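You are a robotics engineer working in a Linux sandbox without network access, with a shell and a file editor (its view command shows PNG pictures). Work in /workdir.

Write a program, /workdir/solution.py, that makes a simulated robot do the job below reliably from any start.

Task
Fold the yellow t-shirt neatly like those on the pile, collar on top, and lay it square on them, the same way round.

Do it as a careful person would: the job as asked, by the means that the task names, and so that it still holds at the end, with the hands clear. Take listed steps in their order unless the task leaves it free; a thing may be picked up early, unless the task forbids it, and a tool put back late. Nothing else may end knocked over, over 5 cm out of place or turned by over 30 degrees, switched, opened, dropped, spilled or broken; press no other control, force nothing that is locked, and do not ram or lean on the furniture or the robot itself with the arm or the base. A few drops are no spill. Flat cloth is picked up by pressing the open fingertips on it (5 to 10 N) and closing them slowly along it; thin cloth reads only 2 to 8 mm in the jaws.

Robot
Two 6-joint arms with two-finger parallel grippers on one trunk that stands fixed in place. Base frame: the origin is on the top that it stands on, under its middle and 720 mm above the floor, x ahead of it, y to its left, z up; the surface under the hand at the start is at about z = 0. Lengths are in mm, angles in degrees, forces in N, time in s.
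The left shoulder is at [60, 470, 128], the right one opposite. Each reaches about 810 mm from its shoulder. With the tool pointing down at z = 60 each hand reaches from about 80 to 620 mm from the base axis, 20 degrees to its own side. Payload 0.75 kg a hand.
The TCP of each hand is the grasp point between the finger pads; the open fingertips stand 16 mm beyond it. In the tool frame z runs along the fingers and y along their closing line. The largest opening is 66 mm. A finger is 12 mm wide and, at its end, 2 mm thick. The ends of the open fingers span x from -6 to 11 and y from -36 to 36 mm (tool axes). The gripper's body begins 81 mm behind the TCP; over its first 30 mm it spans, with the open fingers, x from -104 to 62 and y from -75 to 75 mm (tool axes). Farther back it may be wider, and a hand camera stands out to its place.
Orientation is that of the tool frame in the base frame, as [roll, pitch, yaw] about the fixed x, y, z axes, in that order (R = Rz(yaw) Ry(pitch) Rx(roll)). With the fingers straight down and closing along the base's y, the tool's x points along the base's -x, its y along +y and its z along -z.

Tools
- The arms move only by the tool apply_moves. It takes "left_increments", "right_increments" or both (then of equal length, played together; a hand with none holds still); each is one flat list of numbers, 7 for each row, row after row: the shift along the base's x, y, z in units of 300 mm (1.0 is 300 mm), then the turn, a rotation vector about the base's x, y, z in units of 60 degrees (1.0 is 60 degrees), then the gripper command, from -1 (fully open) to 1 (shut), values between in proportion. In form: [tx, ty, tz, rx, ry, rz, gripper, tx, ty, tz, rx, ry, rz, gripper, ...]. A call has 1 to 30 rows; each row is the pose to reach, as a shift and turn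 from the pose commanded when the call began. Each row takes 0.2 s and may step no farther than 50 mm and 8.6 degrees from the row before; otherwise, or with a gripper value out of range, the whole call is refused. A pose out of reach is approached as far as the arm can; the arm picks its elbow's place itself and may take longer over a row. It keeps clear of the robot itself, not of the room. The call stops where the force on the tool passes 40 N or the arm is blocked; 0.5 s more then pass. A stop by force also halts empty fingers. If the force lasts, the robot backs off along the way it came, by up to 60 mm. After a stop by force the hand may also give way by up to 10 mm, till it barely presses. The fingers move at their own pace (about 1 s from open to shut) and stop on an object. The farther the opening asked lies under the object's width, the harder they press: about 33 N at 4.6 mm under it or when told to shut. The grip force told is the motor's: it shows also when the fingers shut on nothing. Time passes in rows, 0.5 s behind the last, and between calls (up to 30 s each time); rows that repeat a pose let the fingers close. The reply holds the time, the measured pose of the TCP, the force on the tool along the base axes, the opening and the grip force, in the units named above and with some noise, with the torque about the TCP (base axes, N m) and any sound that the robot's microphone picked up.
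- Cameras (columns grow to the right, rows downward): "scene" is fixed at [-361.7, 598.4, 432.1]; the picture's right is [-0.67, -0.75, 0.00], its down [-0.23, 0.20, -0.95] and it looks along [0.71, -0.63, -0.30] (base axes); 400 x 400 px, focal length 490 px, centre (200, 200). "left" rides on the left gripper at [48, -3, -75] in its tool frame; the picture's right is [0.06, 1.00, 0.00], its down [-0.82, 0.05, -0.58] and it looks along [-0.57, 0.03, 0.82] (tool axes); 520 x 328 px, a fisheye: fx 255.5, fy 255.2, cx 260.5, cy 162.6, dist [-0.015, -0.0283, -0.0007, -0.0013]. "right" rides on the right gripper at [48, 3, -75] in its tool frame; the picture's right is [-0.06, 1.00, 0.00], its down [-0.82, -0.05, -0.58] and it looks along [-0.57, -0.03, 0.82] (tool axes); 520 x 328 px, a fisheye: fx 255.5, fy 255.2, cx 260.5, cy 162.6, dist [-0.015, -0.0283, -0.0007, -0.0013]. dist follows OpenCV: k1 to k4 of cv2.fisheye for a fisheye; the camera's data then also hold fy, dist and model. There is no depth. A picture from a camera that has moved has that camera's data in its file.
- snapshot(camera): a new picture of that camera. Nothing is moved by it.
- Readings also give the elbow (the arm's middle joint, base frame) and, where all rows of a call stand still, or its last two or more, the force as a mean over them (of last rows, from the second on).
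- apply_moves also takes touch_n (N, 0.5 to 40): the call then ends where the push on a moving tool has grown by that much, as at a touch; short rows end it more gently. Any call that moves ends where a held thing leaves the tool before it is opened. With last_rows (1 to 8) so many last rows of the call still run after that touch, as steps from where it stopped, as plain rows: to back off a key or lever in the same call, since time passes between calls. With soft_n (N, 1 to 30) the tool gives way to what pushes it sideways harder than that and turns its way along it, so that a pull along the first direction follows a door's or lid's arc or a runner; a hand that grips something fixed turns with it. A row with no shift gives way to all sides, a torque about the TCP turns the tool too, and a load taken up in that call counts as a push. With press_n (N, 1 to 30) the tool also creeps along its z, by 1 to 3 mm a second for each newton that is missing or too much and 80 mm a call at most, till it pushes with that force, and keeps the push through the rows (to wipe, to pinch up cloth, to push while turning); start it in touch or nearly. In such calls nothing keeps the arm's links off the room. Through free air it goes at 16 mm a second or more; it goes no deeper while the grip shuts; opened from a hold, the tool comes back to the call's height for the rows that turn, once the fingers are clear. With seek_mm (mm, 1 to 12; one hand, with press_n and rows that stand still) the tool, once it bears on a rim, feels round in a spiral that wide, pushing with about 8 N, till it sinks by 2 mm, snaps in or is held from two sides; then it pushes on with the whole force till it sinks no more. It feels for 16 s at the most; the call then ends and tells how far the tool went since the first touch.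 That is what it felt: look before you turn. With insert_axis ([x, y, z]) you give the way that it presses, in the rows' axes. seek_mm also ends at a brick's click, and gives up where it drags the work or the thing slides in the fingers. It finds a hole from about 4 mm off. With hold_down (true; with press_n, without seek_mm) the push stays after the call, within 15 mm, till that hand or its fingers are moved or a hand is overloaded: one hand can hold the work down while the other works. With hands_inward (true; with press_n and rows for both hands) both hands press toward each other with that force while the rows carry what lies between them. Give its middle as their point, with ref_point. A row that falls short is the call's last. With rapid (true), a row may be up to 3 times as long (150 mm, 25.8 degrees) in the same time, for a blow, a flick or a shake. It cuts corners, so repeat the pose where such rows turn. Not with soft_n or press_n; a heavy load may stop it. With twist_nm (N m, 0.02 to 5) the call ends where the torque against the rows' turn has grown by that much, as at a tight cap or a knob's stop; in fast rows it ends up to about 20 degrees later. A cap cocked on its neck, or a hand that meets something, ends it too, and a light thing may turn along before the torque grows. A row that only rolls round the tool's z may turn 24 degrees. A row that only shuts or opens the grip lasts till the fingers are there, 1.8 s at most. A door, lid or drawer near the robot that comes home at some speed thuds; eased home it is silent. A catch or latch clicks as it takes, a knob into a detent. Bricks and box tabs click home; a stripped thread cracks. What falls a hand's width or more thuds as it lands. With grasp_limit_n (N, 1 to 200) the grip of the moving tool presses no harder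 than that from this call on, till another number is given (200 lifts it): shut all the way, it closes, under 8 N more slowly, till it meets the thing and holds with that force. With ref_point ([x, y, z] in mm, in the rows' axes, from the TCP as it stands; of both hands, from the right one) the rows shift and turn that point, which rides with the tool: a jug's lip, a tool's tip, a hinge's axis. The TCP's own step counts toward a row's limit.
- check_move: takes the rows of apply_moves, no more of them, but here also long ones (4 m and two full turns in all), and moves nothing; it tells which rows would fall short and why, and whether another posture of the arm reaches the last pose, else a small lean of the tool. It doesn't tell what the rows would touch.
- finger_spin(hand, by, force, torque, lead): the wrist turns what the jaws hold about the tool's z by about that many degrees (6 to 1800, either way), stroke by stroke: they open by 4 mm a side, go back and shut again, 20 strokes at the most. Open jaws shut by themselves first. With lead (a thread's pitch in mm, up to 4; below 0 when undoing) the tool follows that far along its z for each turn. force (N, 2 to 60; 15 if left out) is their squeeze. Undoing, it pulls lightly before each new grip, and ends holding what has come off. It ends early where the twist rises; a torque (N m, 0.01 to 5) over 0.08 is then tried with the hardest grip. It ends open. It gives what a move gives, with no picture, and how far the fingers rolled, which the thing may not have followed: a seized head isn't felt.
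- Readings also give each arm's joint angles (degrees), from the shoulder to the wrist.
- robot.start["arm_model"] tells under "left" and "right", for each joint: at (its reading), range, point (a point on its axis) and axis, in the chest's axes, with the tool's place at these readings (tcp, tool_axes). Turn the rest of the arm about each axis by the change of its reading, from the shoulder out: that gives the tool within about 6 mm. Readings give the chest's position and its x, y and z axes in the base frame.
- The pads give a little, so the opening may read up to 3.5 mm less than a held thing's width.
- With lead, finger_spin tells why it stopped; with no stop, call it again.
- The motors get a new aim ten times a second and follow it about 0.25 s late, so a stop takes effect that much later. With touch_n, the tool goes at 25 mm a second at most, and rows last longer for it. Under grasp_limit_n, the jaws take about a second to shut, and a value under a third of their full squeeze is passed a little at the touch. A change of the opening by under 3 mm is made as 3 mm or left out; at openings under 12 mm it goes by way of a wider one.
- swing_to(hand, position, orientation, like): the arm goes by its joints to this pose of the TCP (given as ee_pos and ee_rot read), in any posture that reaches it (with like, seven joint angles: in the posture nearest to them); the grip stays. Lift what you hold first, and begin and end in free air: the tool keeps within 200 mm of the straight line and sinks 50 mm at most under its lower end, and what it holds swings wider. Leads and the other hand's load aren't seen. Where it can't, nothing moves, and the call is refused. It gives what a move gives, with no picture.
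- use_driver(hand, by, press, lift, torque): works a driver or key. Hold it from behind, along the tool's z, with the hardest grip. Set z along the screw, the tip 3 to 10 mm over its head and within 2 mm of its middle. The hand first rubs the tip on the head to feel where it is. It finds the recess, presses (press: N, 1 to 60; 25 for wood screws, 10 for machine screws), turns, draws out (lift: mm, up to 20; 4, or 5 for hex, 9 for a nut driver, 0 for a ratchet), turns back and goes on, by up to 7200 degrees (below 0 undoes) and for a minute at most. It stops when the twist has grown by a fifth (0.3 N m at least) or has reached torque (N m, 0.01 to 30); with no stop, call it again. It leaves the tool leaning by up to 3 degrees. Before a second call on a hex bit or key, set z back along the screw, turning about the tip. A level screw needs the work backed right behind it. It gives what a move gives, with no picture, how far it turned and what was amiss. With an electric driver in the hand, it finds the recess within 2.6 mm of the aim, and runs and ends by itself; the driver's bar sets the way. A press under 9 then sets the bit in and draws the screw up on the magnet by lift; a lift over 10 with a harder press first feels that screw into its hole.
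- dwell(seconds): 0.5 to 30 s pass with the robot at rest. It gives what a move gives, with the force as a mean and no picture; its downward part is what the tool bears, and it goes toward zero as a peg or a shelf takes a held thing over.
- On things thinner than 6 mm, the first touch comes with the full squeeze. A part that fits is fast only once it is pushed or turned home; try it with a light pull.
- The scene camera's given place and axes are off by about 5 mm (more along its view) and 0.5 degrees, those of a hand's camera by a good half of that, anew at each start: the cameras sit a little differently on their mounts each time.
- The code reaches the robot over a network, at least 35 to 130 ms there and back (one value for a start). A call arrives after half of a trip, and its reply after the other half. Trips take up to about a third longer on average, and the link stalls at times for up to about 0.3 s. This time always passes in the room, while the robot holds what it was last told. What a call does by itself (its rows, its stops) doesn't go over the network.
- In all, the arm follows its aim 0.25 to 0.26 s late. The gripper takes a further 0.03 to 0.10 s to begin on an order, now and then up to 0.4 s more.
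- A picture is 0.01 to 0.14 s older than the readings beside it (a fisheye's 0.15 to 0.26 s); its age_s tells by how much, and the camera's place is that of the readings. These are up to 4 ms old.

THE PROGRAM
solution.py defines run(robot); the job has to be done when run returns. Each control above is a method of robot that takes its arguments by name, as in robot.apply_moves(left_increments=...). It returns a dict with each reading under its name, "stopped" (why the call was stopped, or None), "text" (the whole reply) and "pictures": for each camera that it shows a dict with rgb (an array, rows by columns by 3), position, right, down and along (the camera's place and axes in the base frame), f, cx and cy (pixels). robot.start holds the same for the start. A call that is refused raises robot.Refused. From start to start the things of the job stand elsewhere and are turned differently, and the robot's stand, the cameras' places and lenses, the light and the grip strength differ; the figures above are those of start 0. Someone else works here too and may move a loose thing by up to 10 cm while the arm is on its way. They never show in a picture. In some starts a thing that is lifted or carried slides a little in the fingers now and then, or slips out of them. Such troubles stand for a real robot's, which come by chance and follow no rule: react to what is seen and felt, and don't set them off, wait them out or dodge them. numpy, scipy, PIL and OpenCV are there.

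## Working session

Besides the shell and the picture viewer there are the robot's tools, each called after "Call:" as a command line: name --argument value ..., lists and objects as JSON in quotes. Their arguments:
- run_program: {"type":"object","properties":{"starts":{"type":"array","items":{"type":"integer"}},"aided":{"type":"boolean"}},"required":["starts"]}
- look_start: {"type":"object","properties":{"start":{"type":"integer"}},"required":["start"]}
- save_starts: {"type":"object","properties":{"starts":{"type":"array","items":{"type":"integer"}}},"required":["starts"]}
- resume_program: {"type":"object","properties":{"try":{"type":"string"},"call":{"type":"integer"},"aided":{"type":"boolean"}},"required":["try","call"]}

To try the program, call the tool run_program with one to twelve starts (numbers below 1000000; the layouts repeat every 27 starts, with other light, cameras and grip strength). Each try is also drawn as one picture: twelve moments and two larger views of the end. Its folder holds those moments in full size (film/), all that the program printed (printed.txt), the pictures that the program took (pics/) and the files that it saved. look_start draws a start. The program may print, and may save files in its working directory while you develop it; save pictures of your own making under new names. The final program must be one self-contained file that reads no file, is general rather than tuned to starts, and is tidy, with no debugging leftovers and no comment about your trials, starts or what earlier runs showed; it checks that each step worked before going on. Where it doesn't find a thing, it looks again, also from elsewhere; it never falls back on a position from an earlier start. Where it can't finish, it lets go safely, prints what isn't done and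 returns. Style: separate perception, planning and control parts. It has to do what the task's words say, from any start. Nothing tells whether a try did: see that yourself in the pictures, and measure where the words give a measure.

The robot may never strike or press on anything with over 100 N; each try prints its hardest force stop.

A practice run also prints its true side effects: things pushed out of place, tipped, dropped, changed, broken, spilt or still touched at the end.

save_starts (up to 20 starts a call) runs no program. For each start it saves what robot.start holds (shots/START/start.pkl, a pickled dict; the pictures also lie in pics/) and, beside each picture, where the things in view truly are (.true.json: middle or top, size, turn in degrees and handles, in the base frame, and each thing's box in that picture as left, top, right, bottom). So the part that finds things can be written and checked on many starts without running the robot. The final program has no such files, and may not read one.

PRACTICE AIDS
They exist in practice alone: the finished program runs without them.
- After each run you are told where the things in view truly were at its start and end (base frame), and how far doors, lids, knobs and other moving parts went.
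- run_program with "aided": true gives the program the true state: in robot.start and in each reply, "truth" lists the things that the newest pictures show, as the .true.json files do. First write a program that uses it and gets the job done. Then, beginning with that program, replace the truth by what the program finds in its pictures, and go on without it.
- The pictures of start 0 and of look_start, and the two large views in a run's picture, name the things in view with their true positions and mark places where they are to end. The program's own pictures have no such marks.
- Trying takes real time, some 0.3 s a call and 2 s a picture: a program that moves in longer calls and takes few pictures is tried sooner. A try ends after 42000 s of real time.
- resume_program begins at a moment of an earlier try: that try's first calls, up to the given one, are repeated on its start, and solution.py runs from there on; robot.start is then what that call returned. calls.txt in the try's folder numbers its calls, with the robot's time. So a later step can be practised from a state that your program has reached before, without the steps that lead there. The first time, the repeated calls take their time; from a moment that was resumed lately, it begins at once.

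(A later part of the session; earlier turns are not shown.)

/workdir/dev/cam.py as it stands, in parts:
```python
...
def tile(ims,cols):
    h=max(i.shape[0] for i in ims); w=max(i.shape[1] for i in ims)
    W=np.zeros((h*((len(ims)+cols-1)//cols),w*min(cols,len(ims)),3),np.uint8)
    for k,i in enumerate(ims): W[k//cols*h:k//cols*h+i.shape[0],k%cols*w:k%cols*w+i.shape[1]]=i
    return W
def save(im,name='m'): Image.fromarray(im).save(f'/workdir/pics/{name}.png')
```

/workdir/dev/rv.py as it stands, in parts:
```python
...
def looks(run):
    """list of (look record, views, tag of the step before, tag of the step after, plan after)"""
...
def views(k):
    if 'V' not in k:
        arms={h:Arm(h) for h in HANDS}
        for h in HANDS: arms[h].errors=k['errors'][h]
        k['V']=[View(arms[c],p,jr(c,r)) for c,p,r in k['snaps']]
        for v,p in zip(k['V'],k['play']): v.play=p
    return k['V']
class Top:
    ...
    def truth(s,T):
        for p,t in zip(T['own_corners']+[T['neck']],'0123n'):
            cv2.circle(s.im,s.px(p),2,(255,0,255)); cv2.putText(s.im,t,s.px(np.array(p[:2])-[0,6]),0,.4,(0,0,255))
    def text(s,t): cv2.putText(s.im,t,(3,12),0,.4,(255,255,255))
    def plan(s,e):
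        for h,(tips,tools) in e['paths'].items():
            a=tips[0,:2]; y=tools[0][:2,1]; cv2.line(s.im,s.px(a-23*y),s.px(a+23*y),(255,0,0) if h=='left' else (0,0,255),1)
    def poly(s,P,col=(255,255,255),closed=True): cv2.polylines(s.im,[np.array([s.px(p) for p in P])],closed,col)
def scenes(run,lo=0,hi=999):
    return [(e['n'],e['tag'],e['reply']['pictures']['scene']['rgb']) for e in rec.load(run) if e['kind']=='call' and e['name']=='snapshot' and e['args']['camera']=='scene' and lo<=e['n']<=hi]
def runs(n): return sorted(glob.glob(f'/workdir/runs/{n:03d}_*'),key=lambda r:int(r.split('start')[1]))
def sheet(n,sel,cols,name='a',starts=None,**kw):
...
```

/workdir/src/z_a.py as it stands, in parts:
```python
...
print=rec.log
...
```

Call:
run_program --starts '[0,2,3,4,5,6,10,15,17,21,22,1]' --aided true

```text
start 0: the program ran to its end; ended at 564 s after 310 calls; force stops 0; side effects: none; picture: runs/018_start0/film.png
truly, at the start (base frame, mm): yellow t-shirt middle [143.0, 121.0, 22.0], its own corners (two of the hem, then the upper outer ends) [[96.0, 91.0, 3.0], [146.0, 127.0, 2.0], [184.0, 64.0, 1.0], [84.0, 229.0, 1.0]], the middle of its top edge [184.0, 162.0, 2.0], 22% lying open; folded t-shirt middle [153.0, -220.0, 31.0], turned -62.0 degrees; folded t-shirt middle [155.0, -232.0, 10.0], turned -65.0 degrees
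truly, at the end (base frame, mm): yellow t-shirt middle [408.0, 69.0, 7.0], its own corners (two of the hem, then the upper outer ends) [[591.0, -8.0, 7.0], [370.0, -170.0, 18.0], [156.0, 81.0, 3.0], [466.0, 224.0, 13.0]], the middle of its top edge [344.0, 250.0, 2.0], 76% lying open; folded t-shirt middle [153.0, -220.0, 31.0], turned -62.0 degrees; folded t-shirt middle [155.0, -232.0, 10.0], turned -65.0 degrees

start 2: the program ran to its end; ended at 261 s after 161 calls; force stops 0; side effects: none; picture: runs/018_start2/film.png
truly, at the start (base frame, mm): yellow t-shirt middle [189.0, 171.0, 22.0], its own corners (two of the hem, then the upper outer ends) [[139.0, 146.0, 3.0], [193.0, 177.0, 2.0], [224.0, 110.0, 1.0], [141.0, 284.0, 1.0]], the middle of its top edge [234.0, 207.0, 2.0], 22% lying open; folded t-shirt middle [171.0, -217.0, 31.0], turned -104.0 degrees; folded t-shirt middle [167.0, -226.0, 10.0], turned -106.0 degrees
truly, at the end (base frame, mm): yellow t-shirt middle [387.0, 54.0, 5.0], its own corners (two of the hem, then the upper outer ends) [[613.0, -13.0, 12.0], [357.0, -146.0, 9.0], [187.0, 59.0, 17.0], [539.0, 268.0, 8.0]], the middle of its top edge [280.0, 218.0, 2.0], 84% lying open; folded t-shirt middle [171.0, -217.0, 31.0], turned -104.0 degrees; folded t-shirt middle [167.0, -226.0, 10.0], turned -106.0 degrees

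start 3: the program ran to its end; ended at 387 s after 209 calls; force stops 0; side effects: none; picture: runs/018_start3/film.png
truly, at the start (base frame, mm): yellow t-shirt middle [204.0, 82.0, 22.0], its own corners (two of the hem, then the upper outer ends) [[154.0, 58.0, 3.0], [208.0, 88.0, 2.0], [238.0, 20.0, 1.0], [158.0, 196.0, 1.0]], the middle of its top edge [249.0, 117.0, 2.0], 22% lying open; folded t-shirt middle [142.0, -238.0, 31.0], turned -72.0 degrees; folded t-shirt middle [145.0, -242.0, 10.0], turned -75.0 degrees
truly, at the end (base frame, mm): yellow t-shirt middle [371.0, 83.0, 5.0], its own corners (two of the hem, then the upper outer ends) [[598.0, -4.0, 5.0], [354.0, -138.0, 15.0], [120.0, 48.0, 9.0], [528.0, 292.0, 9.0]], the middle of its top edge [274.0, 254.0, 2.0], 88% lying open; folded t-shirt middle [142.0, -238.0, 31.0], turned -72.0 degrees; folded t-shirt middle [145.0, -242.0, 10.0], turned -75.0 degrees

start 4: the program ran to its end; ended at 464 s after 287 calls; force stops 0; side effects: none; picture: runs/018_start4/film.png
truly, at the start (base frame, mm): yellow t-shirt middle [167.0, -18.0, 22.0], its own corners (two of the hem, then the upper outer ends) [[121.0, -49.0, 3.0], [171.0, -11.0, 2.0], [210.0, -74.0, 1.0], [105.0, 88.0, 2.0]], the middle of its top edge [207.0, 24.0, 2.0], 22% lying open; folded t-shirt middle [136.0, -240.0, 31.0], turned -89.0 degrees; folded t-shirt middle [135.0, -249.0, 10.0], turned -91.0 degrees
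truly, at the end (base frame, mm): yellow t-shirt middle [498.0, 87.0, 7.0], its own corners (two of the hem, then the upper outer ends) [[558.0, -163.0, 2.0], [377.0, -82.0, 11.0], [392.0, 270.0, 6.0], [371.0, 110.0, 1.0]], the middle of its top edge [562.0, 279.0, 2.0], 58% lying open

start 5: the program ran to its end; ended at 489 s after 310 calls; force stops 0; side effects: none; picture: runs/018_start5/film.png
truly, at the start (base frame, mm): yellow t-shirt middle [55.0, 201.0, 22.0], its own corners (two of the hem, then the upper outer ends) [[0.0, 188.0, 3.0], [60.0, 205.0, 2.0], [75.0, 133.0, 1.0], [34.0, 322.0, 2.0]], the middle of its top edge [107.0, 226.0, 2.0], 22% lying open
truly, at the end (base frame, mm): yellow t-shirt middle [355.0, 155.0, 15.0], its own corners (two of the hem, then the upper outer ends) [[235.0, -4.0, 2.0], [353.0, 155.0, 1.0], [511.0, 385.0, 9.0], [244.0, 46.0, 1.0]], the middle of its top edge [415.0, 201.0, 2.0], 33% lying open; folded t-shirt middle [52.0, -181.0, 31.0], turned -104.0 degrees; folded t-shirt middle [48.0, -191.0, 10.0], turned -106.0 degrees
truly, parts that move: spice box lid flap turns from 90 (shut) to 0 (open) degrees: 0 at the start, 0 to 0 on the way, 0 at the end; spice box lid turns from 90 (shut) to 0 (open) degrees: 0 at the start, 0 to 0 on the way, 0 at the end; spice box back wall turns from 90 (shut) to 0 (open) degrees: -0 at the start, -0 to -0 on the way, -0 at the end

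start 6: the program ran to its end; ended at 350 s after 255 calls; force stops 0; side effects: none; picture: runs/018_start6/film.png
truly, at the start (base frame, mm): yellow t-shirt middle [152.0, 171.0, 22.0], its own corners (two of the hem, then the upper outer ends) [[103.0, 145.0, 3.0], [156.0, 177.0, 2.0], [188.0, 110.0, 1.0], [103.0, 284.0, 2.0]], the middle of its top edge [197.0, 208.0, 2.0], 22% lying open; folded t-shirt middle [144.0, -160.0, 31.0], turned -93.0 degrees; folded t-shirt middle [142.0, -171.0, 10.0], turned -96.0 degrees
truly, at the end (base frame, mm): yellow t-shirt middle [393.0, 63.0, 12.0], its own corners (two of the hem, then the upper outer ends) [[549.0, -101.0, 14.0], [466.0, -124.0, 7.0], [403.0, 182.0, 31.0], [327.0, 143.0, 16.0]], the middle of its top edge [315.0, 241.0, 2.0], 39% lying open
truly, parts that move: spice box left lid wing turns from 90 (shut) to 0 (open) degrees: 0 at the start, 0 to 0 on the way, 0 at the end; spice box left back ear turns from 90 (shut) to 0 (open) degrees: 0 at the start, 0 to 0 on the way, 0 at the end

start 10: the program ran to its end; ended at 395 s after 248 calls; force stops 0; side effects: none; picture: runs/018_start10/film.png
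truly, at the start (base frame, mm): yellow t-shirt middle [192.0, 25.0, 22.0], its own corners (two of the hem, then the upper outer ends) [[137.0, 24.0, 3.0], [199.0, 29.0, 2.0], [198.0, -45.0, 1.0], [199.0, 148.0, 2.0]], the middle of its top edge [249.0, 39.0, 2.0], 22% lying open; folded t-shirt middle [78.0, -207.0, 31.0], turned -73.0 degrees
truly, at the end (base frame, mm): yellow t-shirt middle [453.0, 102.0, 9.0], its own corners (two of the hem, then the upper outer ends) [[355.0, 52.0, 13.0], [566.0, -116.0, 14.0], [287.0, -19.0, 2.0], [573.0, 344.0, 7.0]], the middle of its top edge [352.0, 230.0, 6.0], 60% lying open; folded t-shirt middle [78.0, -207.0, 31.0], turned -73.0 degrees; folded t-shirt middle [80.0, -211.0, 10.0], turned -75.0 degrees

start 15: the program ran to its end; ended at 413 s after 273 calls; force stops 0; side effects: none; picture: runs/018_start15/film.png
truly, at the start (base frame, mm): yellow t-shirt middle [131.0, 149.0, 22.0], its own corners (two of the hem, then the upper outer ends) [[76.0, 139.0, 3.0], [137.0, 153.0, 2.0], [148.0, 80.0, 1.0], [117.0, 271.0, 2.0]], the middle of its top edge [184.0, 171.0, 2.0], 22% lying open; folded t-shirt middle [180.0, -246.0, 31.0], turned -101.0 degrees; folded t-shirt middle [177.0, -257.0, 10.0], turned -104.0 degrees
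truly, at the end (base frame, mm): yellow t-shirt middle [379.0, 78.0, 5.0], its own corners (two of the hem, then the upper outer ends) [[621.0, -10.0, 13.0], [368.0, -151.0, 13.0], [177.0, 84.0, 17.0], [505.0, 300.0, 16.0]], the middle of its top edge [257.0, 236.0, 2.0], 87% lying open; folded t-shirt middle [180.0, -246.0, 31.0], turned -101.0 degrees; folded t-shirt middle [177.0, -257.0, 10.0], turned -104.0 degrees
truly, parts that move: spice box lid flap turns from 90 (shut) to 0 (open) degrees: 0 at the start, 0 to 0 on the way, 0 at the end; spice box lid turns from 90 (shut) to 0 (open) degrees: 0 at the start, 0 to 0 on the way, 0 at the end; spice box left lid wing turns from 90 (shut) to 0 (open) degrees: 0 at the start, 0 to 0 on the way, 0 at the end; spice box back wall turns from 90 (shut) to 0 (open) degrees: -0 at the start, -0 to -0 on the way, -0 at the end

start 17: the program ran to its end; ended at 317 s after 280 calls; force stops 0; side effects: none; picture: runs/018_start17/film.png
truly, at the start (base frame, mm): yellow t-shirt middle [133.0, 101.0, 22.0], its own corners (two of the hem, then the upper outer ends) [[80.0, 84.0, 3.0], [138.0, 106.0, 2.0], [158.0, 35.0, 1.0], [105.0, 221.0, 2.0]], the middle of its top edge [184.0, 129.0, 2.0], 22% lying open; folded t-shirt middle [59.0, -225.0, 31.0], turned -95.0 degrees
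truly, at the end (base frame, mm): yellow t-shirt middle [133.0, 101.0, 22.0], its own corners (two of the hem, then the upper outer ends) [[80.0, 84.0, 3.0], [138.0, 106.0, 2.0], [158.0, 35.0, 1.0], [105.0, 221.0, 2.0]], the middle of its top edge [184.0, 129.0, 2.0], 22% lying open; folded t-shirt middle [59.0, -225.0, 31.0], turned -95.0 degrees; folded t-shirt middle [57.0, -238.0, 10.0], turned -97.0 degrees

start 21: the program ran to its end; ended at 414 s after 270 calls; force stops 0; side effects: none; picture: runs/018_start21/film.png
truly, at the start (base frame, mm): yellow t-shirt middle [47.0, 195.0, 22.0], its own corners (two of the hem, then the upper outer ends) [[-3.0, 171.0, 3.0], [51.0, 201.0, 2.0], [81.0, 133.0, 1.0], [1.0, 309.0, 2.0]], the middle of its top edge [92.0, 231.0, 2.0], 22% lying open; folded t-shirt middle [53.0, -247.0, 31.0], turned -97.0 degrees
truly, at the end (base frame, mm): yellow t-shirt middle [433.0, 66.0, 8.0], its own corners (two of the hem, then the upper outer ends) [[556.0, -137.0, 2.0], [353.0, 15.0, 18.0], [548.0, 311.0, 10.0], [240.0, -59.0, 4.0]], the middle of its top edge [327.0, 189.0, 2.0], 62% lying open; folded t-shirt middle [53.0, -247.0, 31.0], turned -97.0 degrees; folded t-shirt middle [51.0, -261.0, 10.0], turned -100.0 degrees; spice box lid flap middle [105.0, -167.0, -238.0], turned to 0.0 degrees (shut 90.0, open 0.0); leaflet middle [264.0, 320.0, -202.0], turned -90.0 degrees; spice box lid middle [105.0, -263.0, -238.0], turned to 0.0 degrees (shut 90.0, open 0.0)
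truly, parts that move: spice box lid flap turns from 90 (shut) to 0 (open) degrees: 0 at the start, 0 to 0 on the way, 0 at the end; spice box lid turns from 90 (shut) to 0 (open) degrees: 0 at the start, 0 to 0 on the way, 0 at the end; spice box back wall turns from 90 (shut) to 0 (open) degrees: -0 at the start, -0 to -0 on the way, -0 at the end; spice box left lid wing turns from 90 (shut) to 0 (open) degrees: 0 at the start, 0 to 0 on the way, 0 at the end; spice box left back ear turns from 90 (shut) to 0 (open) degrees: 0 at the start, 0 to 0 on the way, 0 at the end

start 22: the program ran to its end; ended at 287 s after 198 calls; force stops 0; side effects: none; picture: runs/018_start22/film.png
truly, at the start (base frame, mm): yellow t-shirt middle [108.0, 158.0, 22.0], its own corners (two of the hem, then the upper outer ends) [[61.0, 128.0, 3.0], [111.0, 164.0, 2.0], [149.0, 101.0, 1.0], [49.0, 266.0, 1.0]], the middle of its top edge [149.0, 199.0, 2.0], 22% lying open; folded t-shirt middle [70.0, -258.0, 31.0], turned -99.0 degrees; folded t-shirt middle [67.0, -271.0, 10.0], turned -101.0 degrees
truly, at the end (base frame, mm): yellow t-shirt middle [378.0, 71.0, 5.0], its own corners (two of the hem, then the upper outer ends) [[606.0, -47.0, 22.0], [357.0, -170.0, 10.0], [136.0, 59.0, 6.0], [467.0, 245.0, 11.0]], the middle of its top edge [299.0, 255.0, 2.0], 85% lying open; folded t-shirt middle [70.0, -258.0, 31.0], turned -99.0 degrees; folded t-shirt middle [67.0, -271.0, 10.0], turned -101.0 degrees
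truly, parts that move: spice box lid flap turns from 90 (shut) to 0 (open) degrees: 0 at the start, 0 to 0 on the way, 0 at the end; spice box lid turns from 90 (shut) to 0 (open) degrees: 0 at the start, 0 to 0 on the way, 0 at the end; spice box left lid wing turns from 90 (shut) to 0 (open) degrees: 0 at the start, 0 to 0 on the way, 0 at the end; spice box back wall turns from 90 (shut) to 0 (open) degrees: -0 at the start, -0 to -0 on the way, -0 at the end

start 1: the program ran to its end; ended at 562 s after 399 calls; force stops 0; side effects: none; picture: runs/018_start1/film.png
truly, at the start (base frame, mm): yellow t-shirt middle [163.0, 173.0, 22.0], its own corners (two of the hem, then the upper outer ends) [[120.0, 137.0, 3.0], [166.0, 179.0, 2.0], [211.0, 121.0, 1.0], [92.0, 273.0, 2.0]], the middle of its top edge [199.0, 218.0, 2.0], 22% lying open; folded t-shirt middle [124.0, -203.0, 31.0], turned -59.0 degrees; folded t-shirt middle [127.0, -214.0, 10.0], turned -62.0 degrees
truly, at the end (base frame, mm): yellow t-shirt middle [469.0, 121.0, 9.0], its own corners (two of the hem, then the upper outer ends) [[346.0, 76.0, 20.0], [587.0, -116.0, 2.0], [294.0, 6.0, 3.0], [591.0, 352.0, 10.0]], the middle of its top edge [381.0, 247.0, 2.0], 57% lying open; folded t-shirt middle [124.0, -203.0, 31.0], turned -59.0 degrees; folded t-shirt middle [127.0, -214.0, 10.0], turned -62.0 degrees; spice box lid flap middle [205.0, -167.0, -238.0], turned to 0.0 degrees (shut 90.0, open 0.0)
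truly, parts that move: spice box lid flap turns from 90 (shut) to 0 (open) degrees: 0 at the start, 0 to 0 on the way, 0 at the end; spice box lid turns from 90 (shut) to 0 (open) degrees: 0 at the start, 0 to 0 on the way, 0 at the end; spice box left lid wing turns from 90 (shut) to 0 (open) degrees: 0 at the start, 0 to 0 on the way, 0 at the end; spice box back wall turns from 90 (shut) to 0 (open) degrees: -0 at the start, -0 to -0 on the way, -0 at the end; spice box left back ear turns from 90 (shut) to 0 (open) degrees: 0 at the start, 0 to 0 on the way, 0 at the end
```

```bash
cd /workdir; for r in $(ls -d runs/018_* | sort -t t -k3 -n); do echo "== $r"; grep -E "^layout|STEP|SETBACK|shape|forced|seam|out of time|Error|expected" $r/log.txt | sed -E 's/Box\(centre=array//; s/np.float64//g; s/width=0.0, length=0.0//; s/([0-9]\.[0-9])[0-9]+/\1/g' | cut -c1-110 | tr '\n' '|' | cut -c1-1900; echo; done
```

```text
== runs/018_start0
layout 0 1 True|STEP drag call 55 real 296|STEP lay_by_ends call 89 real 1213|STEP lay_by_hem call 111 real 1743| expected misfit 20.1 -> 17.7 ([404. ,  75.1]), heading=(119.5), ) []|STEP lay_by_hem call 133 real 2255|SETBACK a hand fell short of its path| expected misfit 19.9 -> 17.4 ([401.8,  75.1]), heading=(120.2), ) []|STEP lay_by_hem call 152 real 2361|SETBACK a hand fell short of its path| expected misfit 20.1 -> 17.9 ([403.3,  78.3]), heading=(119.2), ) []|STEP lay_by_hem call 171 real 2469|SETBACK a hand fell short of its path| expected misfit 20.1 -> 17.8 ([402.3,  78.1]), heading=(119.5), ) []|STEP lay_by_hem call 190 real 2579|SETBACK a hand fell short of its path| expected misfit 20.1 -> 17.8 ([403.1,  76.2]), heading=(119.7), ) []|STEP lay_by_hem call 209 real 2686|SETBACK a hand fell short of its path| expected misfit 20.0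 -> 17.6 ([401.5,  78.4]), heading=(119.9), ) []|STEP lay_by_hem call 228 real 2786|SETBACK a hand fell short of its path| expected misfit 20.1 -> 17.8 ([402.6,  76.6]), heading=(120.1), ) []|STEP lay_by_hem call 247 real 2903|SETBACK a hand fell short of its path| expected misfit 20.1 -> 17.7 ([403. ,  76.8]), heading=(119.3), ) []|STEP lay_by_hem call 266 real 3015|SETBACK a hand fell short of its path| expected misfit 20.0 -> 17.7 ([402.5,  76.8]), heading=(119.5), ) []|STEP lay_by_hem call 285 real 3123|SETBACK a hand fell short of its path| expected misfit 19.9 -> 18.0 ([400.8,  80.6]), heading=(118.3), ) []|STEP lay_by_hem call 304 real 3221|SETBACK a hand fell short of its path|

== runs/018_start1
layout 1 1 False|STEP drag call 54 real 283|STEP lay_by_ends call 87 real 1206|STEP lay_by_hem call 121 real 1799| expected misfit 13.1 -> 11.2 ([387.2,  85. ]), heading=(120.1), ) []|STEP drag call 143 real 2256|STEP lay_by_ends call 176 real 2639|STEP drag call 198 real 2961|STEP lay_by_ends call 231 real 3391|STEP drag call 265 real 3889|STEP lay_by_ends call 286 real 4177|STEP lay_by_ends call 321 real 4466|SETBACK the shirt is no longer where it was seen|STEP lay_by_ends call 346 real 4547|SETBACK the shirt is no longer where it was seen|STEP lay_by_ends call 371 real 4633|SETBACK the shirt is no longer where it was seen|STEP lay_by_ends call 396 real 4741|SETBACK the shirt is no longer where it was seen|

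== runs/018_start2
layout 2 -1 True|STEP drag call 54 real 267|STEP lay_by_ends call 75 real 1055|STEP lay_by_hem call 99 real 1738| expected misfit 16.7 -> 13.8 ([384.7,  58.2]), heading=(119.7), ) []|STEP lay_by_hem call 121 real 2299|SETBACK a hand fell short of its path|SETBACK a hand fell short of its path|SETBACK a hand fell short of its path|SETBACK a hand fell short of its path|SETBACK a hand fell short of its path|SETBACK a hand fell short of its path| expected misfit 16.8 -> 13.8 ([385.1,  58.9]), heading=(119.4), ) []|STEP lay_by_hem call 152 real 2436|SETBACK a hand fell short of its path|SETBACK a hand fell short of its path|SETBACK a hand fell short of its path|SETBACK a hand fell short of its path|

== runs/018_start3
layout 3 1 True|STEP drag call 54 real 280|STEP lay_by_ends call 87 real 1325|STEP lay_by_hem call 109 real 1992| expected misfit 11.9 -> 10.5 ([374.4,  81.8]), heading=(119.6), ) []|STEP lay_by_hem call 133 real 2549|SETBACK a hand fell short of its path| expected misfit 11.9 -> 10.4 ([374.1,  81.5]), heading=(119.9), ) []|STEP lay_by_hem call 149 real 2649|SETBACK a hand fell short of its path|SETBACK a hand fell short of its path| expected misfit 11.9 -> 10.5 ([374.5,  82.2]), heading=(119.5), ) []|STEP lay_by_hem call 167 real 2753|SETBACK a hand fell short of its path| expected misfit 12.0 -> 10.6 ([374.2,  81.8]), heading=(119.5), ) []|STEP lay_by_hem call 182 real 2853|SETBACK stopped in row 13 (left hand): the arm was blocked (arm near the other arm); the commanded pose is now| expected misfit 11.9 -> 10.3 ([374.2,  81.6]), heading=(120.0), ) []|STEP lay_by_hem call 197 real 2956|SETBACK stopped in row 12 (left hand): the arm was blocked (hand on the other arm); the commanded pose is now |SETBACK a hand fell short of its path|SETBACK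 a hand fell short of its path|SETBACK a hand fell short of its path|SETBACK a hand fell short of its path|

== runs/018_start4
layout 4 1 False|STEP drag call 54 real 271|STEP lay_by_ends call 75 real 1190|STEP lay_by_ends call 98 real 1804|STEP drag call 120 real 2328|STEP lay_by_ends call 142 real 2650|STEP drag call 165 real 3008|STEP lay_by_ends call 187 real 3283|STEP lay_by_hem call 210 real 3627| expected misfit 18.7 -> 13.2 ([367.9,  77.4]), heading=(131.1), ) []|STEP drag call 232 real 4126|STEP lay_by_ends call 265 real 4502|out of time|

== runs/018_start5
layout 5 1 True|STEP drag call 54 real 259|STEP lay_by_ends call 75 real 1038|STEP drag call 98 real 1703|STEP lay_by_ends call 120 real 2040|STEP drag call 143 real 2440|STEP lay_by_ends call 165 real 2719|STEP lay_by_ends call 188 real 3148|STEP lay_by_hem call 210 real 3561| expected misfit 12.1 -> 10.2 ([354. ,  66.1]), heading=(119.3), ) []|STEP drag call 232 real 3954|STEP lay_by_ends call 253 real 4263|STEP drag call 276 real 4554|out of time|

== runs/018_start6
layout 6 -1 True|STEP drag call 54 real 266|STEP lay_by_ends call 87 real 1402|STEP lay_by_hem call 121 real 2013| expected misfit 12.3 -> 4.0 ([387.,  71.]), heading=(119.4), ) []| shape 4.0 ([387.,  71.]), heading=(119.4), ) []| seam 0.0|STEP fold_side call 143 real 2515| expected misfit 13.1 -> 5.3 ([389.6,  75. ]), heading=(118.8), ) [-0.6 59.8]| expected misfit 43.6 -> 30.1 ([326.5,  37.9]), heading=(122.9), ) []| forced|STEP fold_side call 164 real 2847| expected misfit 10.8 -> 4.3 ([383.4,  66.9]), heading=(114.3), ) [  1.7  68.  179.6  65.6]| expected misfit 40.7 -> 7.7 ([455.8, 100.1]), heading=(114.8), ) [0. 0.]| forced|STEP fold_half call 184 real 3124|SETBACK the hands cannot reach the shirt as it lies| expected misfit 70.9 -> 2.2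 ([ 476.8, -310.3]), heading=(109.2), ) [  -4.4  114.2  178.1   21.1  -88.8 -179.6| expected misfit 4.3 -> 4.2 ([376.6,  63.6]), heading=(114.1), ) [  1.9  75.1 179.9  58.3]| shape 4.2 ([376.6,  63.6]), heading=(114.1), ) [  1.9  75.1 179.9  58.3]|STEP fold_half call 194 real 3159|SETBACK the hands cannot reach the shirt as it lies| expected misfit 70.9 -> 6.6 ([ 297.4, -197.8]), heading=(64.5), ) [ -20.1  141.8  171.3    5.8  -72.9 -106.4]| expected misfit 4.3 -> 4.3 ([376.5,  63.6]), heading=(114.0), ) [  2.   75.1 180.   58.3]| shape 4.3 ([376.5,  63.6]), heading=(114.0), ) [  2.   75.1 180.   58.3]|STEP fold_half call 204 real 3189|SETBACK the hands cannot reach the shirt as it lies| expected misfit 70.7 -> 6.6 ([ 408.3, -308.6]), heading=(94.6), ) [  74.3  392.7  180.     0.1  -79.5 -164.9]| expected misfit 4.4 -> 4.3 ([374.6,  63. ]), heading=(113.8), ) [  2.5  77.3 180.   56.5]| shape 4.3 ([374.6,  63. ]), heading=(113.8), ) [  2.5  77.3 180.   56.5]|STEP fold_half call 214 real 3224|SETBACK the hands cannot reach the shirt as it lies| expected misfit 71.8 -> 14.8 ([275. ,  -2.6]), heading=(129.2), ) [ -30.8  162.1  136.8  

== runs/018_start10
layout 10 1 True|STEP drag call 42 real 226|STEP lay_by_ends call 64 real 1021|STEP lay_by_ends call 87 real 1840|STEP drag call 109 real 2343|STEP lay_by_ends call 131 real 2673|STEP lay_by_ends call 154 real 3127|SETBACK the shirt is no longer where it was seen|STEP lay_by_ends call 167 real 3181|SETBACK the shirt is no longer where it was seen|STEP lay_by_ends call 180 real 3236|SETBACK the shirt is no longer where it was seen|STEP lay_by_ends call 193 real 3296|SETBACK the shirt is no longer where it was seen|STEP lay_by_ends call 206 real 3351|SETBACK the shirt is no longer where it was seen|STEP lay_by_ends call 219 real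 3416|SETBACK the shirt is no longer where it was seen|STEP lay_by_ends call 232 real 3480|SETBACK the shirt is no longer where it was seen|STEP lay_by_ends call 245 real 3540|SETBACK the shirt is no longer where it was seen|

== runs/018_start15
layout 15 1 False|STEP drag call 55 real 266|STEP lay_by_ends call 88 real 1073|STEP lay_by_hem call 110 real 1664| expected misfit 10.0 -> 8.1 ([377.3,  74.7]), heading=(124.7), ) []|STEP lay_by_ends call 133 real 2116|SETBACK the shirt is no longer where it was seen|STEP lay_by_ends call 148 real 2182|SETBACK the shirt is no longer where it was seen|STEP lay_by_ends call 163 real 2244|SETBACK the shirt is no longer where it was seen|STEP lay_by_ends call 178 real 2307|SETBACK the shirt is no longer where it was seen|STEP lay_by_ends call 193 real 2371|SETBACK the shirt is no longer where it was seen|STEP lay_by_ends call 208 real 2440|SETBACK the shirt is no longer where it was seen|STEP lay_by_ends call 223 real 2504|SETBACK the shirt is no longer where it was seen|STEP lay_by_ends call 238 real 2568|SETBACK the shirt is no longer where it was seen|STEP lay_by_ends call 253 real 2628|SETBACK the shirt is no longer where it was seen|STEP lay_by_ends call 268 real 2686|SETBACK the shirt is no longer where it was seen|

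== runs/018_start17
layout 17 1 True|SETBACK stopped in row 11 (left hand): the arm was blocked; the commanded pose is now the measured one|SETBACK stopped in row 11 (left hand): the arm was blocked; the commanded pose is now the measured one|SETBACK stopped in row 10 (left hand): the arm was blocked (upper arm on something outside); the commanded pos|SETBACK stopped in row 9 (left hand): the arm was blocked (upper arm on something outside); the commanded pose|SETBACK stopped in row 10 (left hand): the arm was blocked (upper arm on something outside); the commanded pos|SETBACK stopped in row 10 (left hand): the arm was blocked (upper arm on something outside); the commanded pos|SETBACK stopped in row 11 (left hand): the arm was blocked (upper arm on something outside); the commanded pos|SETBACK stopped in row 10 (left hand): the arm was blocked; the commanded pose is now the measured one|SETBACK stopped in row 10 (left hand): the arm was blocked (upper arm on something outside); the commanded pos|SETBACK stopped in row 10 (left hand): the arm was blocked; the commanded pose is now the measured one|SETBACK stopped in row 10 (left hand): the arm was blocked; the commanded pose is now the measured one|SETBACK stopped in row 10 (left hand): the arm was blocked (upper arm on something outside); the commanded pos|SETBACK stopped in row 10 (left hand): the arm was blocked (upper arm on something outside); the commanded pos|SETBACK stopped in row 10 (left hand): the arm was blocked; the commanded pose is now the measured one|

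== runs/018_start21
layout 21 -1 True|STEP drag call 54 real 278|STEP lay_by_ends call 75 real 1321|STEP lay_by_hem call 98 real 1897| expected misfit 26.0 -> 22.0 ([366.8,  35.8]), heading=(123.4), ) []|STEP drag call 132 real 2531|STEP lay_by_ends call 153 real 2958|STEP lay_by_ends call 176 real 3273|SETBACK the shirt is no longer where it was seen|STEP lay_by_ends call 189 real 3329|SETBACK the shirt is no longer where it was seen|STEP lay_by_ends call 202 real 3390|SETBACK the shirt is no longer where it was seen|STEP lay_by_ends call 215 real 3455|SETBACK the shirt is no longer where it was seen|STEP lay_by_ends call 228 real 3517|SETBACK the shirt is no longer where it was seen|STEP lay_by_ends call 241 real 3576|SETBACK the shirt is no longer where it was seen|STEP lay_by_ends call 254 real 3635|SETBACK the shirt is no longer where it was seen|STEP lay_by_ends call 267 real 3693|SETBACK the shirt is no longer where it was seen|

== runs/018_start22
layout 22 1 True|STEP drag call 54 real 268|STEP lay_by_ends call 87 real 1292|STEP lay_by_hem call 109 real 1797| expected misfit 13.8 -> 8.6 ([382.1,  58.1]), heading=(121.1), ) []|STEP lay_by_hem call 131 real 2339|SETBACK the shirt is no longer where it was seen| expected misfit 13.7 -> 8.7 ([382.3,  58.6]), heading=(120.8), ) []|STEP lay_by_hem call 145 real 2399|SETBACK the shirt is no longer where it was seen| expected misfit 13.7 -> 8.7 ([382.3,  59.3]), heading=(120.5), ) []|STEP lay_by_hem call 159 real 2455|SETBACK the shirt is no longer where it was seen| expected misfit 13.8 -> 8.8 ([383. ,  58.7]), heading=(120.4), ) []|STEP lay_by_hem call 173 real 2512|SETBACK a hand fell short of its path|SETBACK a hand fell short of its path|SETBACK a hand fell short of its path|SETBACK a hand fell short of its path|SETBACK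 a hand fell short of its path|SETBACK a hand fell short of its path|SETBACK a hand fell short of its path|
```

```bash
cd /workdir/dev && python3 -c "
from rv import *
print(sheet(18,lambda i,k:k['before'] in('lay_by_hem','fold_side','fold_half','stack'),5,'b',res=2.,x=(90,690),y=(-230,410)))"
```

```text
36
```

```bash
cd /workdir/dev && python3 -c "
from rv import *
ims=[]
for r in runs(18):
    K=looks(r); last=None
    for i,k in enumerate(K):
        if k['before'] in('lay_by_hem','fold_side') or (k['plans'] and k['plans'][0]['tag']=='lay_by_hem'):
            key=np.round(np.array(k['truth']['own_corners']))
            if last is not None and np.abs(key-last).max()<5: continue
            last=key
            t=Top(views(k),k['height'],res=2.,x=(90,690),y=(-230,410)); t.truth(k['truth']); t.text(f\"{r.split('start')[1]}#{i} {k['before']}\")
            for e in k['plans']: t.plan(e)
            ims.append(t.im)
save(tile(ims,6),'b')"
```

```text
(no output)
```

View /workdir/pics/b.png

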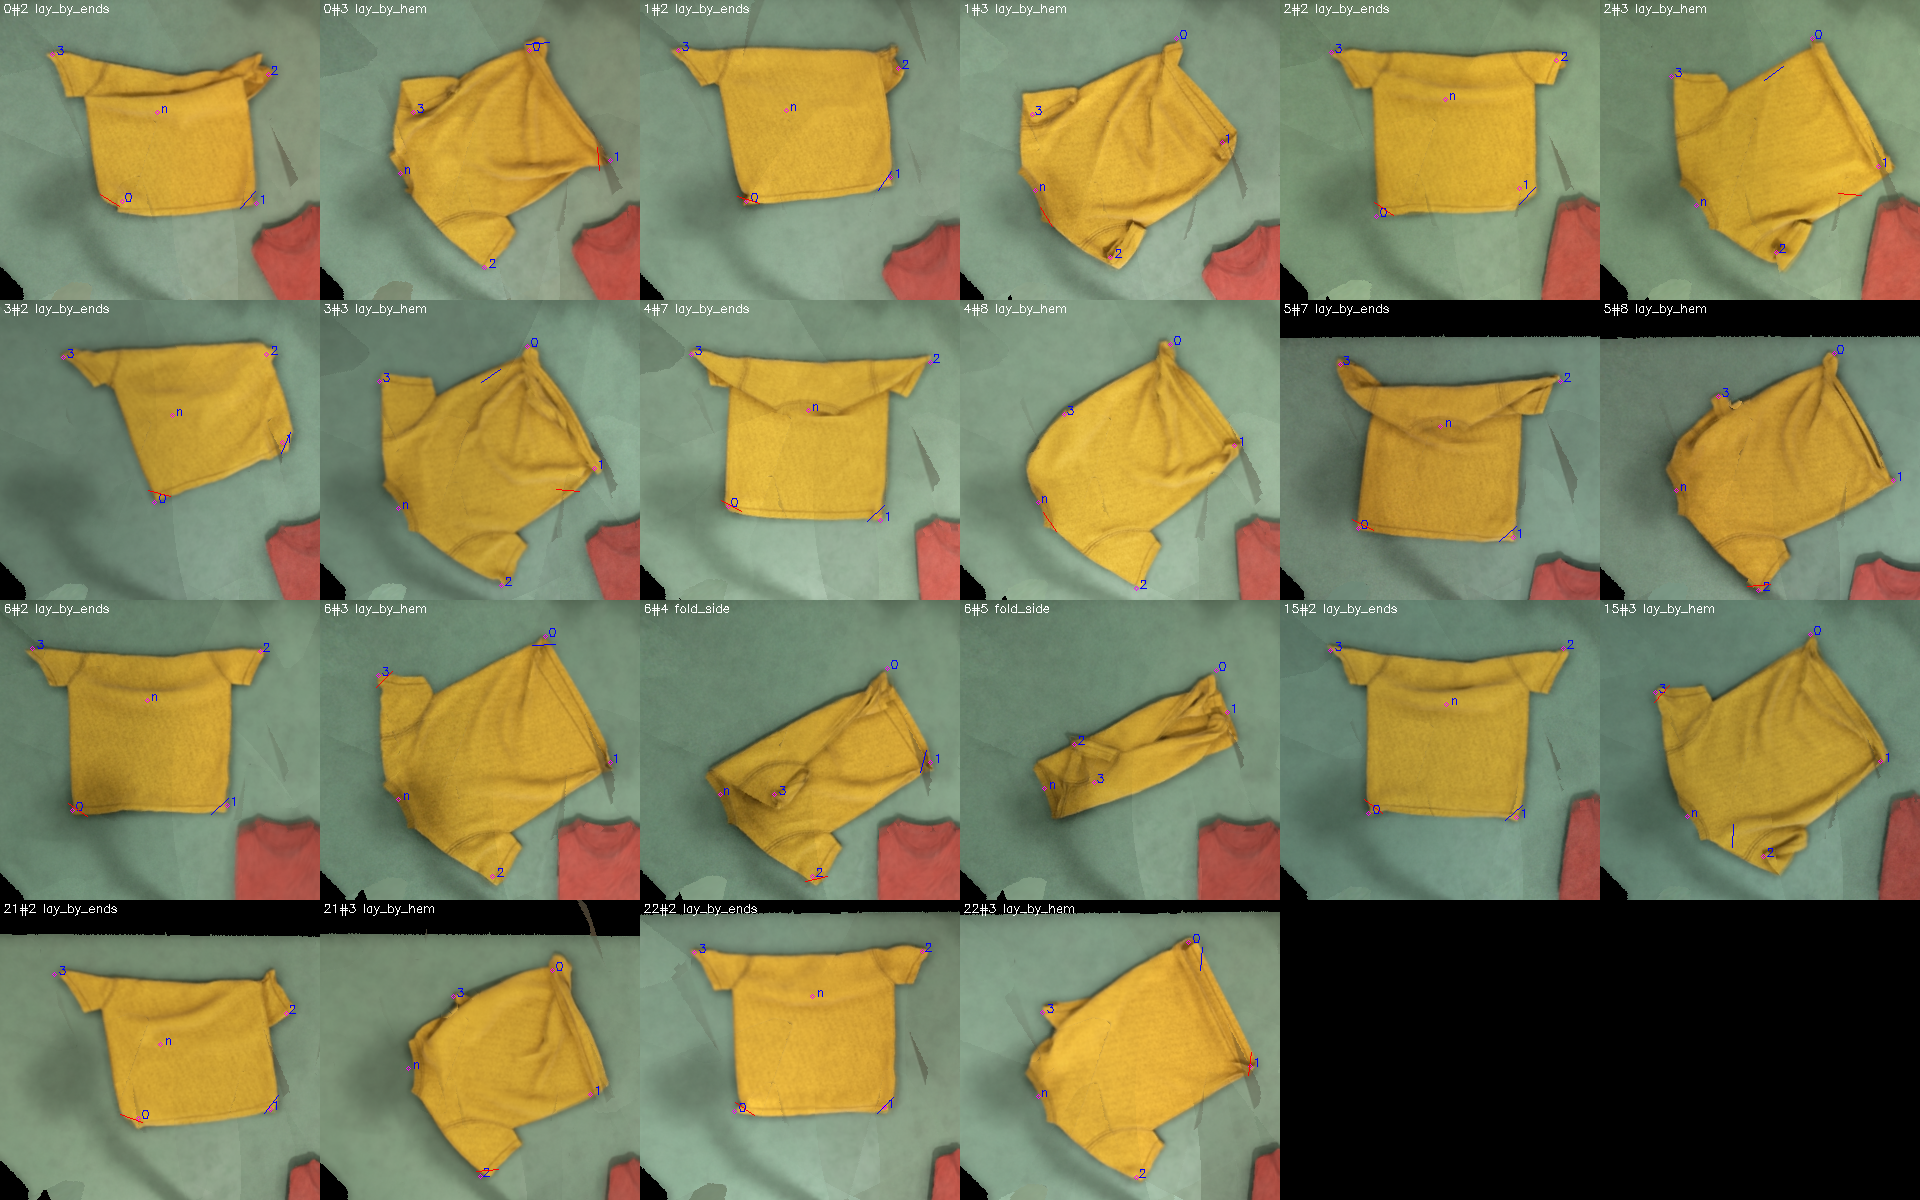

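```bash
cd /workdir/dev && python3 -c "
from rv import *
r='/workdir/runs/018_start6'
K=looks(r); ims=[]
for i in (2,3,4,5):
    k=K[i]; t=Top(views(k),k['height'],res=1.,x=(110,660),y=(-190,370),power=4); t.truth(k['truth'])
    for e in k['plans']:
        t.plan(e)
        for h,(tips,tools) in e['paths'].items():
            if e['tag']=='fold_side': t.poly(tips[:,:2],(255,255,255),False)
    ims.append(t.im); print(k['truth']['own_corners'],k['truth']['neck'])
save(tile(ims,2),'a')
S=scenes(r,120,190); print([(n,t) for n,t,_ in S]); save(tile([cv2.resize(s[2][60:380],None,fx=1.1,fy=1.1) for s in S],4),'b')"; sed -n '/lay_by_hem/,/fold_half/p' ../runs/018_start6/log.txt | grep -E "^  \[|shift" | cut -c1-200
```

```text
[[271.0, 266.0, 2.0], [280.0, -44.0, 3.0], [588.0, -109.0, 6.0], [593.0, 345.0, 1.0]] [490.0, 116.0, 2.0]
[[617.0, -40.0, 23.0], [366.0, -169.0, 18.0], [138.0, 65.0, 7.0], [540.0, 294.0, 8.0]] [292.0, 253.0, 2.0]
[[555.0, -84.0, 15.0], [366.0, -171.0, 18.0], [138.0, 66.0, 7.0], [303.0, 141.0, 32.0]] [301.0, 251.0, 2.0]
[[549.0, -101.0, 14.0], [466.0, -124.0, 7.0], [403.0, 182.0, 31.0], [327.0, 143.0, 16.0]] [315.0, 241.0, 2.0]
[(127, 'lay_by_hem'), (129, 'lay_by_hem'), (131, 'lay_by_hem'), (133, 'lay_by_hem'), (150, 'fold_side'), (152, 'fold_side'), (154, 'fold_side'), (170, 'fold_side'), (172, 'fold_side'), (174, 'fold_side')]
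  shift [ 0.7 -0. ]
  shift [0.4 1.9]
  [125] t=166.7 real 15 l [280.4 246.6  18.2] F[-2.6  1.3  9.2] w45.9 r [286.8 -17.5  15.1] F[0.6 0.8 4.5] w45.5 
  [126] t=172.2 real 144 l [281.8 244.9  18.1] F[-0.7 -1.5  9.3] w4.0 r [285.2 -15.8  14.7] F[-0.8  1.5  5.7] w2.3 
  [128] t=177.4 real 115 l [374.6 382.1 448.6] F[-4.   0.  -5.2] w3.8 r [123.7 237.7 422.8] F[ -0.1 -11.   -5.7] w2.3 
  [130] t=182.3 real 98 l [596.1  -7.7  24.7] F[-7.9  6.5  5. ] w3.9 r [ 360.  -145.8   16.4] F[2.8 4.4 0.3] w2.5 
  [132] t=184.5 real 48 l [590.2  -7.6  55. ] F[ 0.9 -1.  -1.8] w45.5 r [ 358.3 -150.1   74.6] F[-1.2 -0.1 -3.1] w45.9 
  shift [1.9 0.3]
  shift [-0.1 -2.9]
  [148] t=210.3 real 15 l [543.1 276.4  16.7] F[-0.5 -0.9 10.1] w44.9 r [595.6 -28.3  20.9] F[0.9 2.3 6.8] w45.9 
  [149] t=215.8 real 127 l [544.8 274.2  16.5] F[ 1.8 -2.3  6.3] w2.9 r [592.5 -22.9  20.8] F[1.4 2.2 7.8] w3.2 
  [151] t=218.9 real 71 l [303.  142.1  26.2] F[ 1.9 -0.4  2.9] w2.9 r [528.9 -70.3  20.9] F[4.8 6.2 4.1] w3.1 
  [153] t=220.7 real 37 l [298.4 145.7  78.3] F[ 0.2  0.4 -1.9] w45.8 r [530.1 -78.2  82.9] F[-8.3 -7.4 -1. ] w45.8 
  shift [-0.8 -3.4]
  shift [-5.2 -4.7]
  [168] t=243.1 real 16 l [134.1  44.9  15.2] F[ 0.8  0.9 10.1] w45.2 r [ 372.8 -155.    17.1] F[-0.2 -0.6  7.5] w45.8 
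  [169] t=245.2 real 56 l [134.2  42.9  15. ] F[ 1.2 -1.4  6.2] w3.0 r [ 372.9 -154.8   17. ] F[0.3 0.1 8.3] w3.1 
  [171] t=248.2 real 85 l [378.  181.4  25.5] F[-1.9 -0.2  2. ] w3.0 r [ 428.9 -121.6   21.7] F[-6.1 -4.7  3.4] w3.1 
  [173] t=250.0 real 52 l [378.  184.9  76.2] F[ 0.3 -0.7 -1.4] w46.1 r [ 432.4 -123.    70.2] F[-1.2 -0.2 -2.2] w46.0 
```

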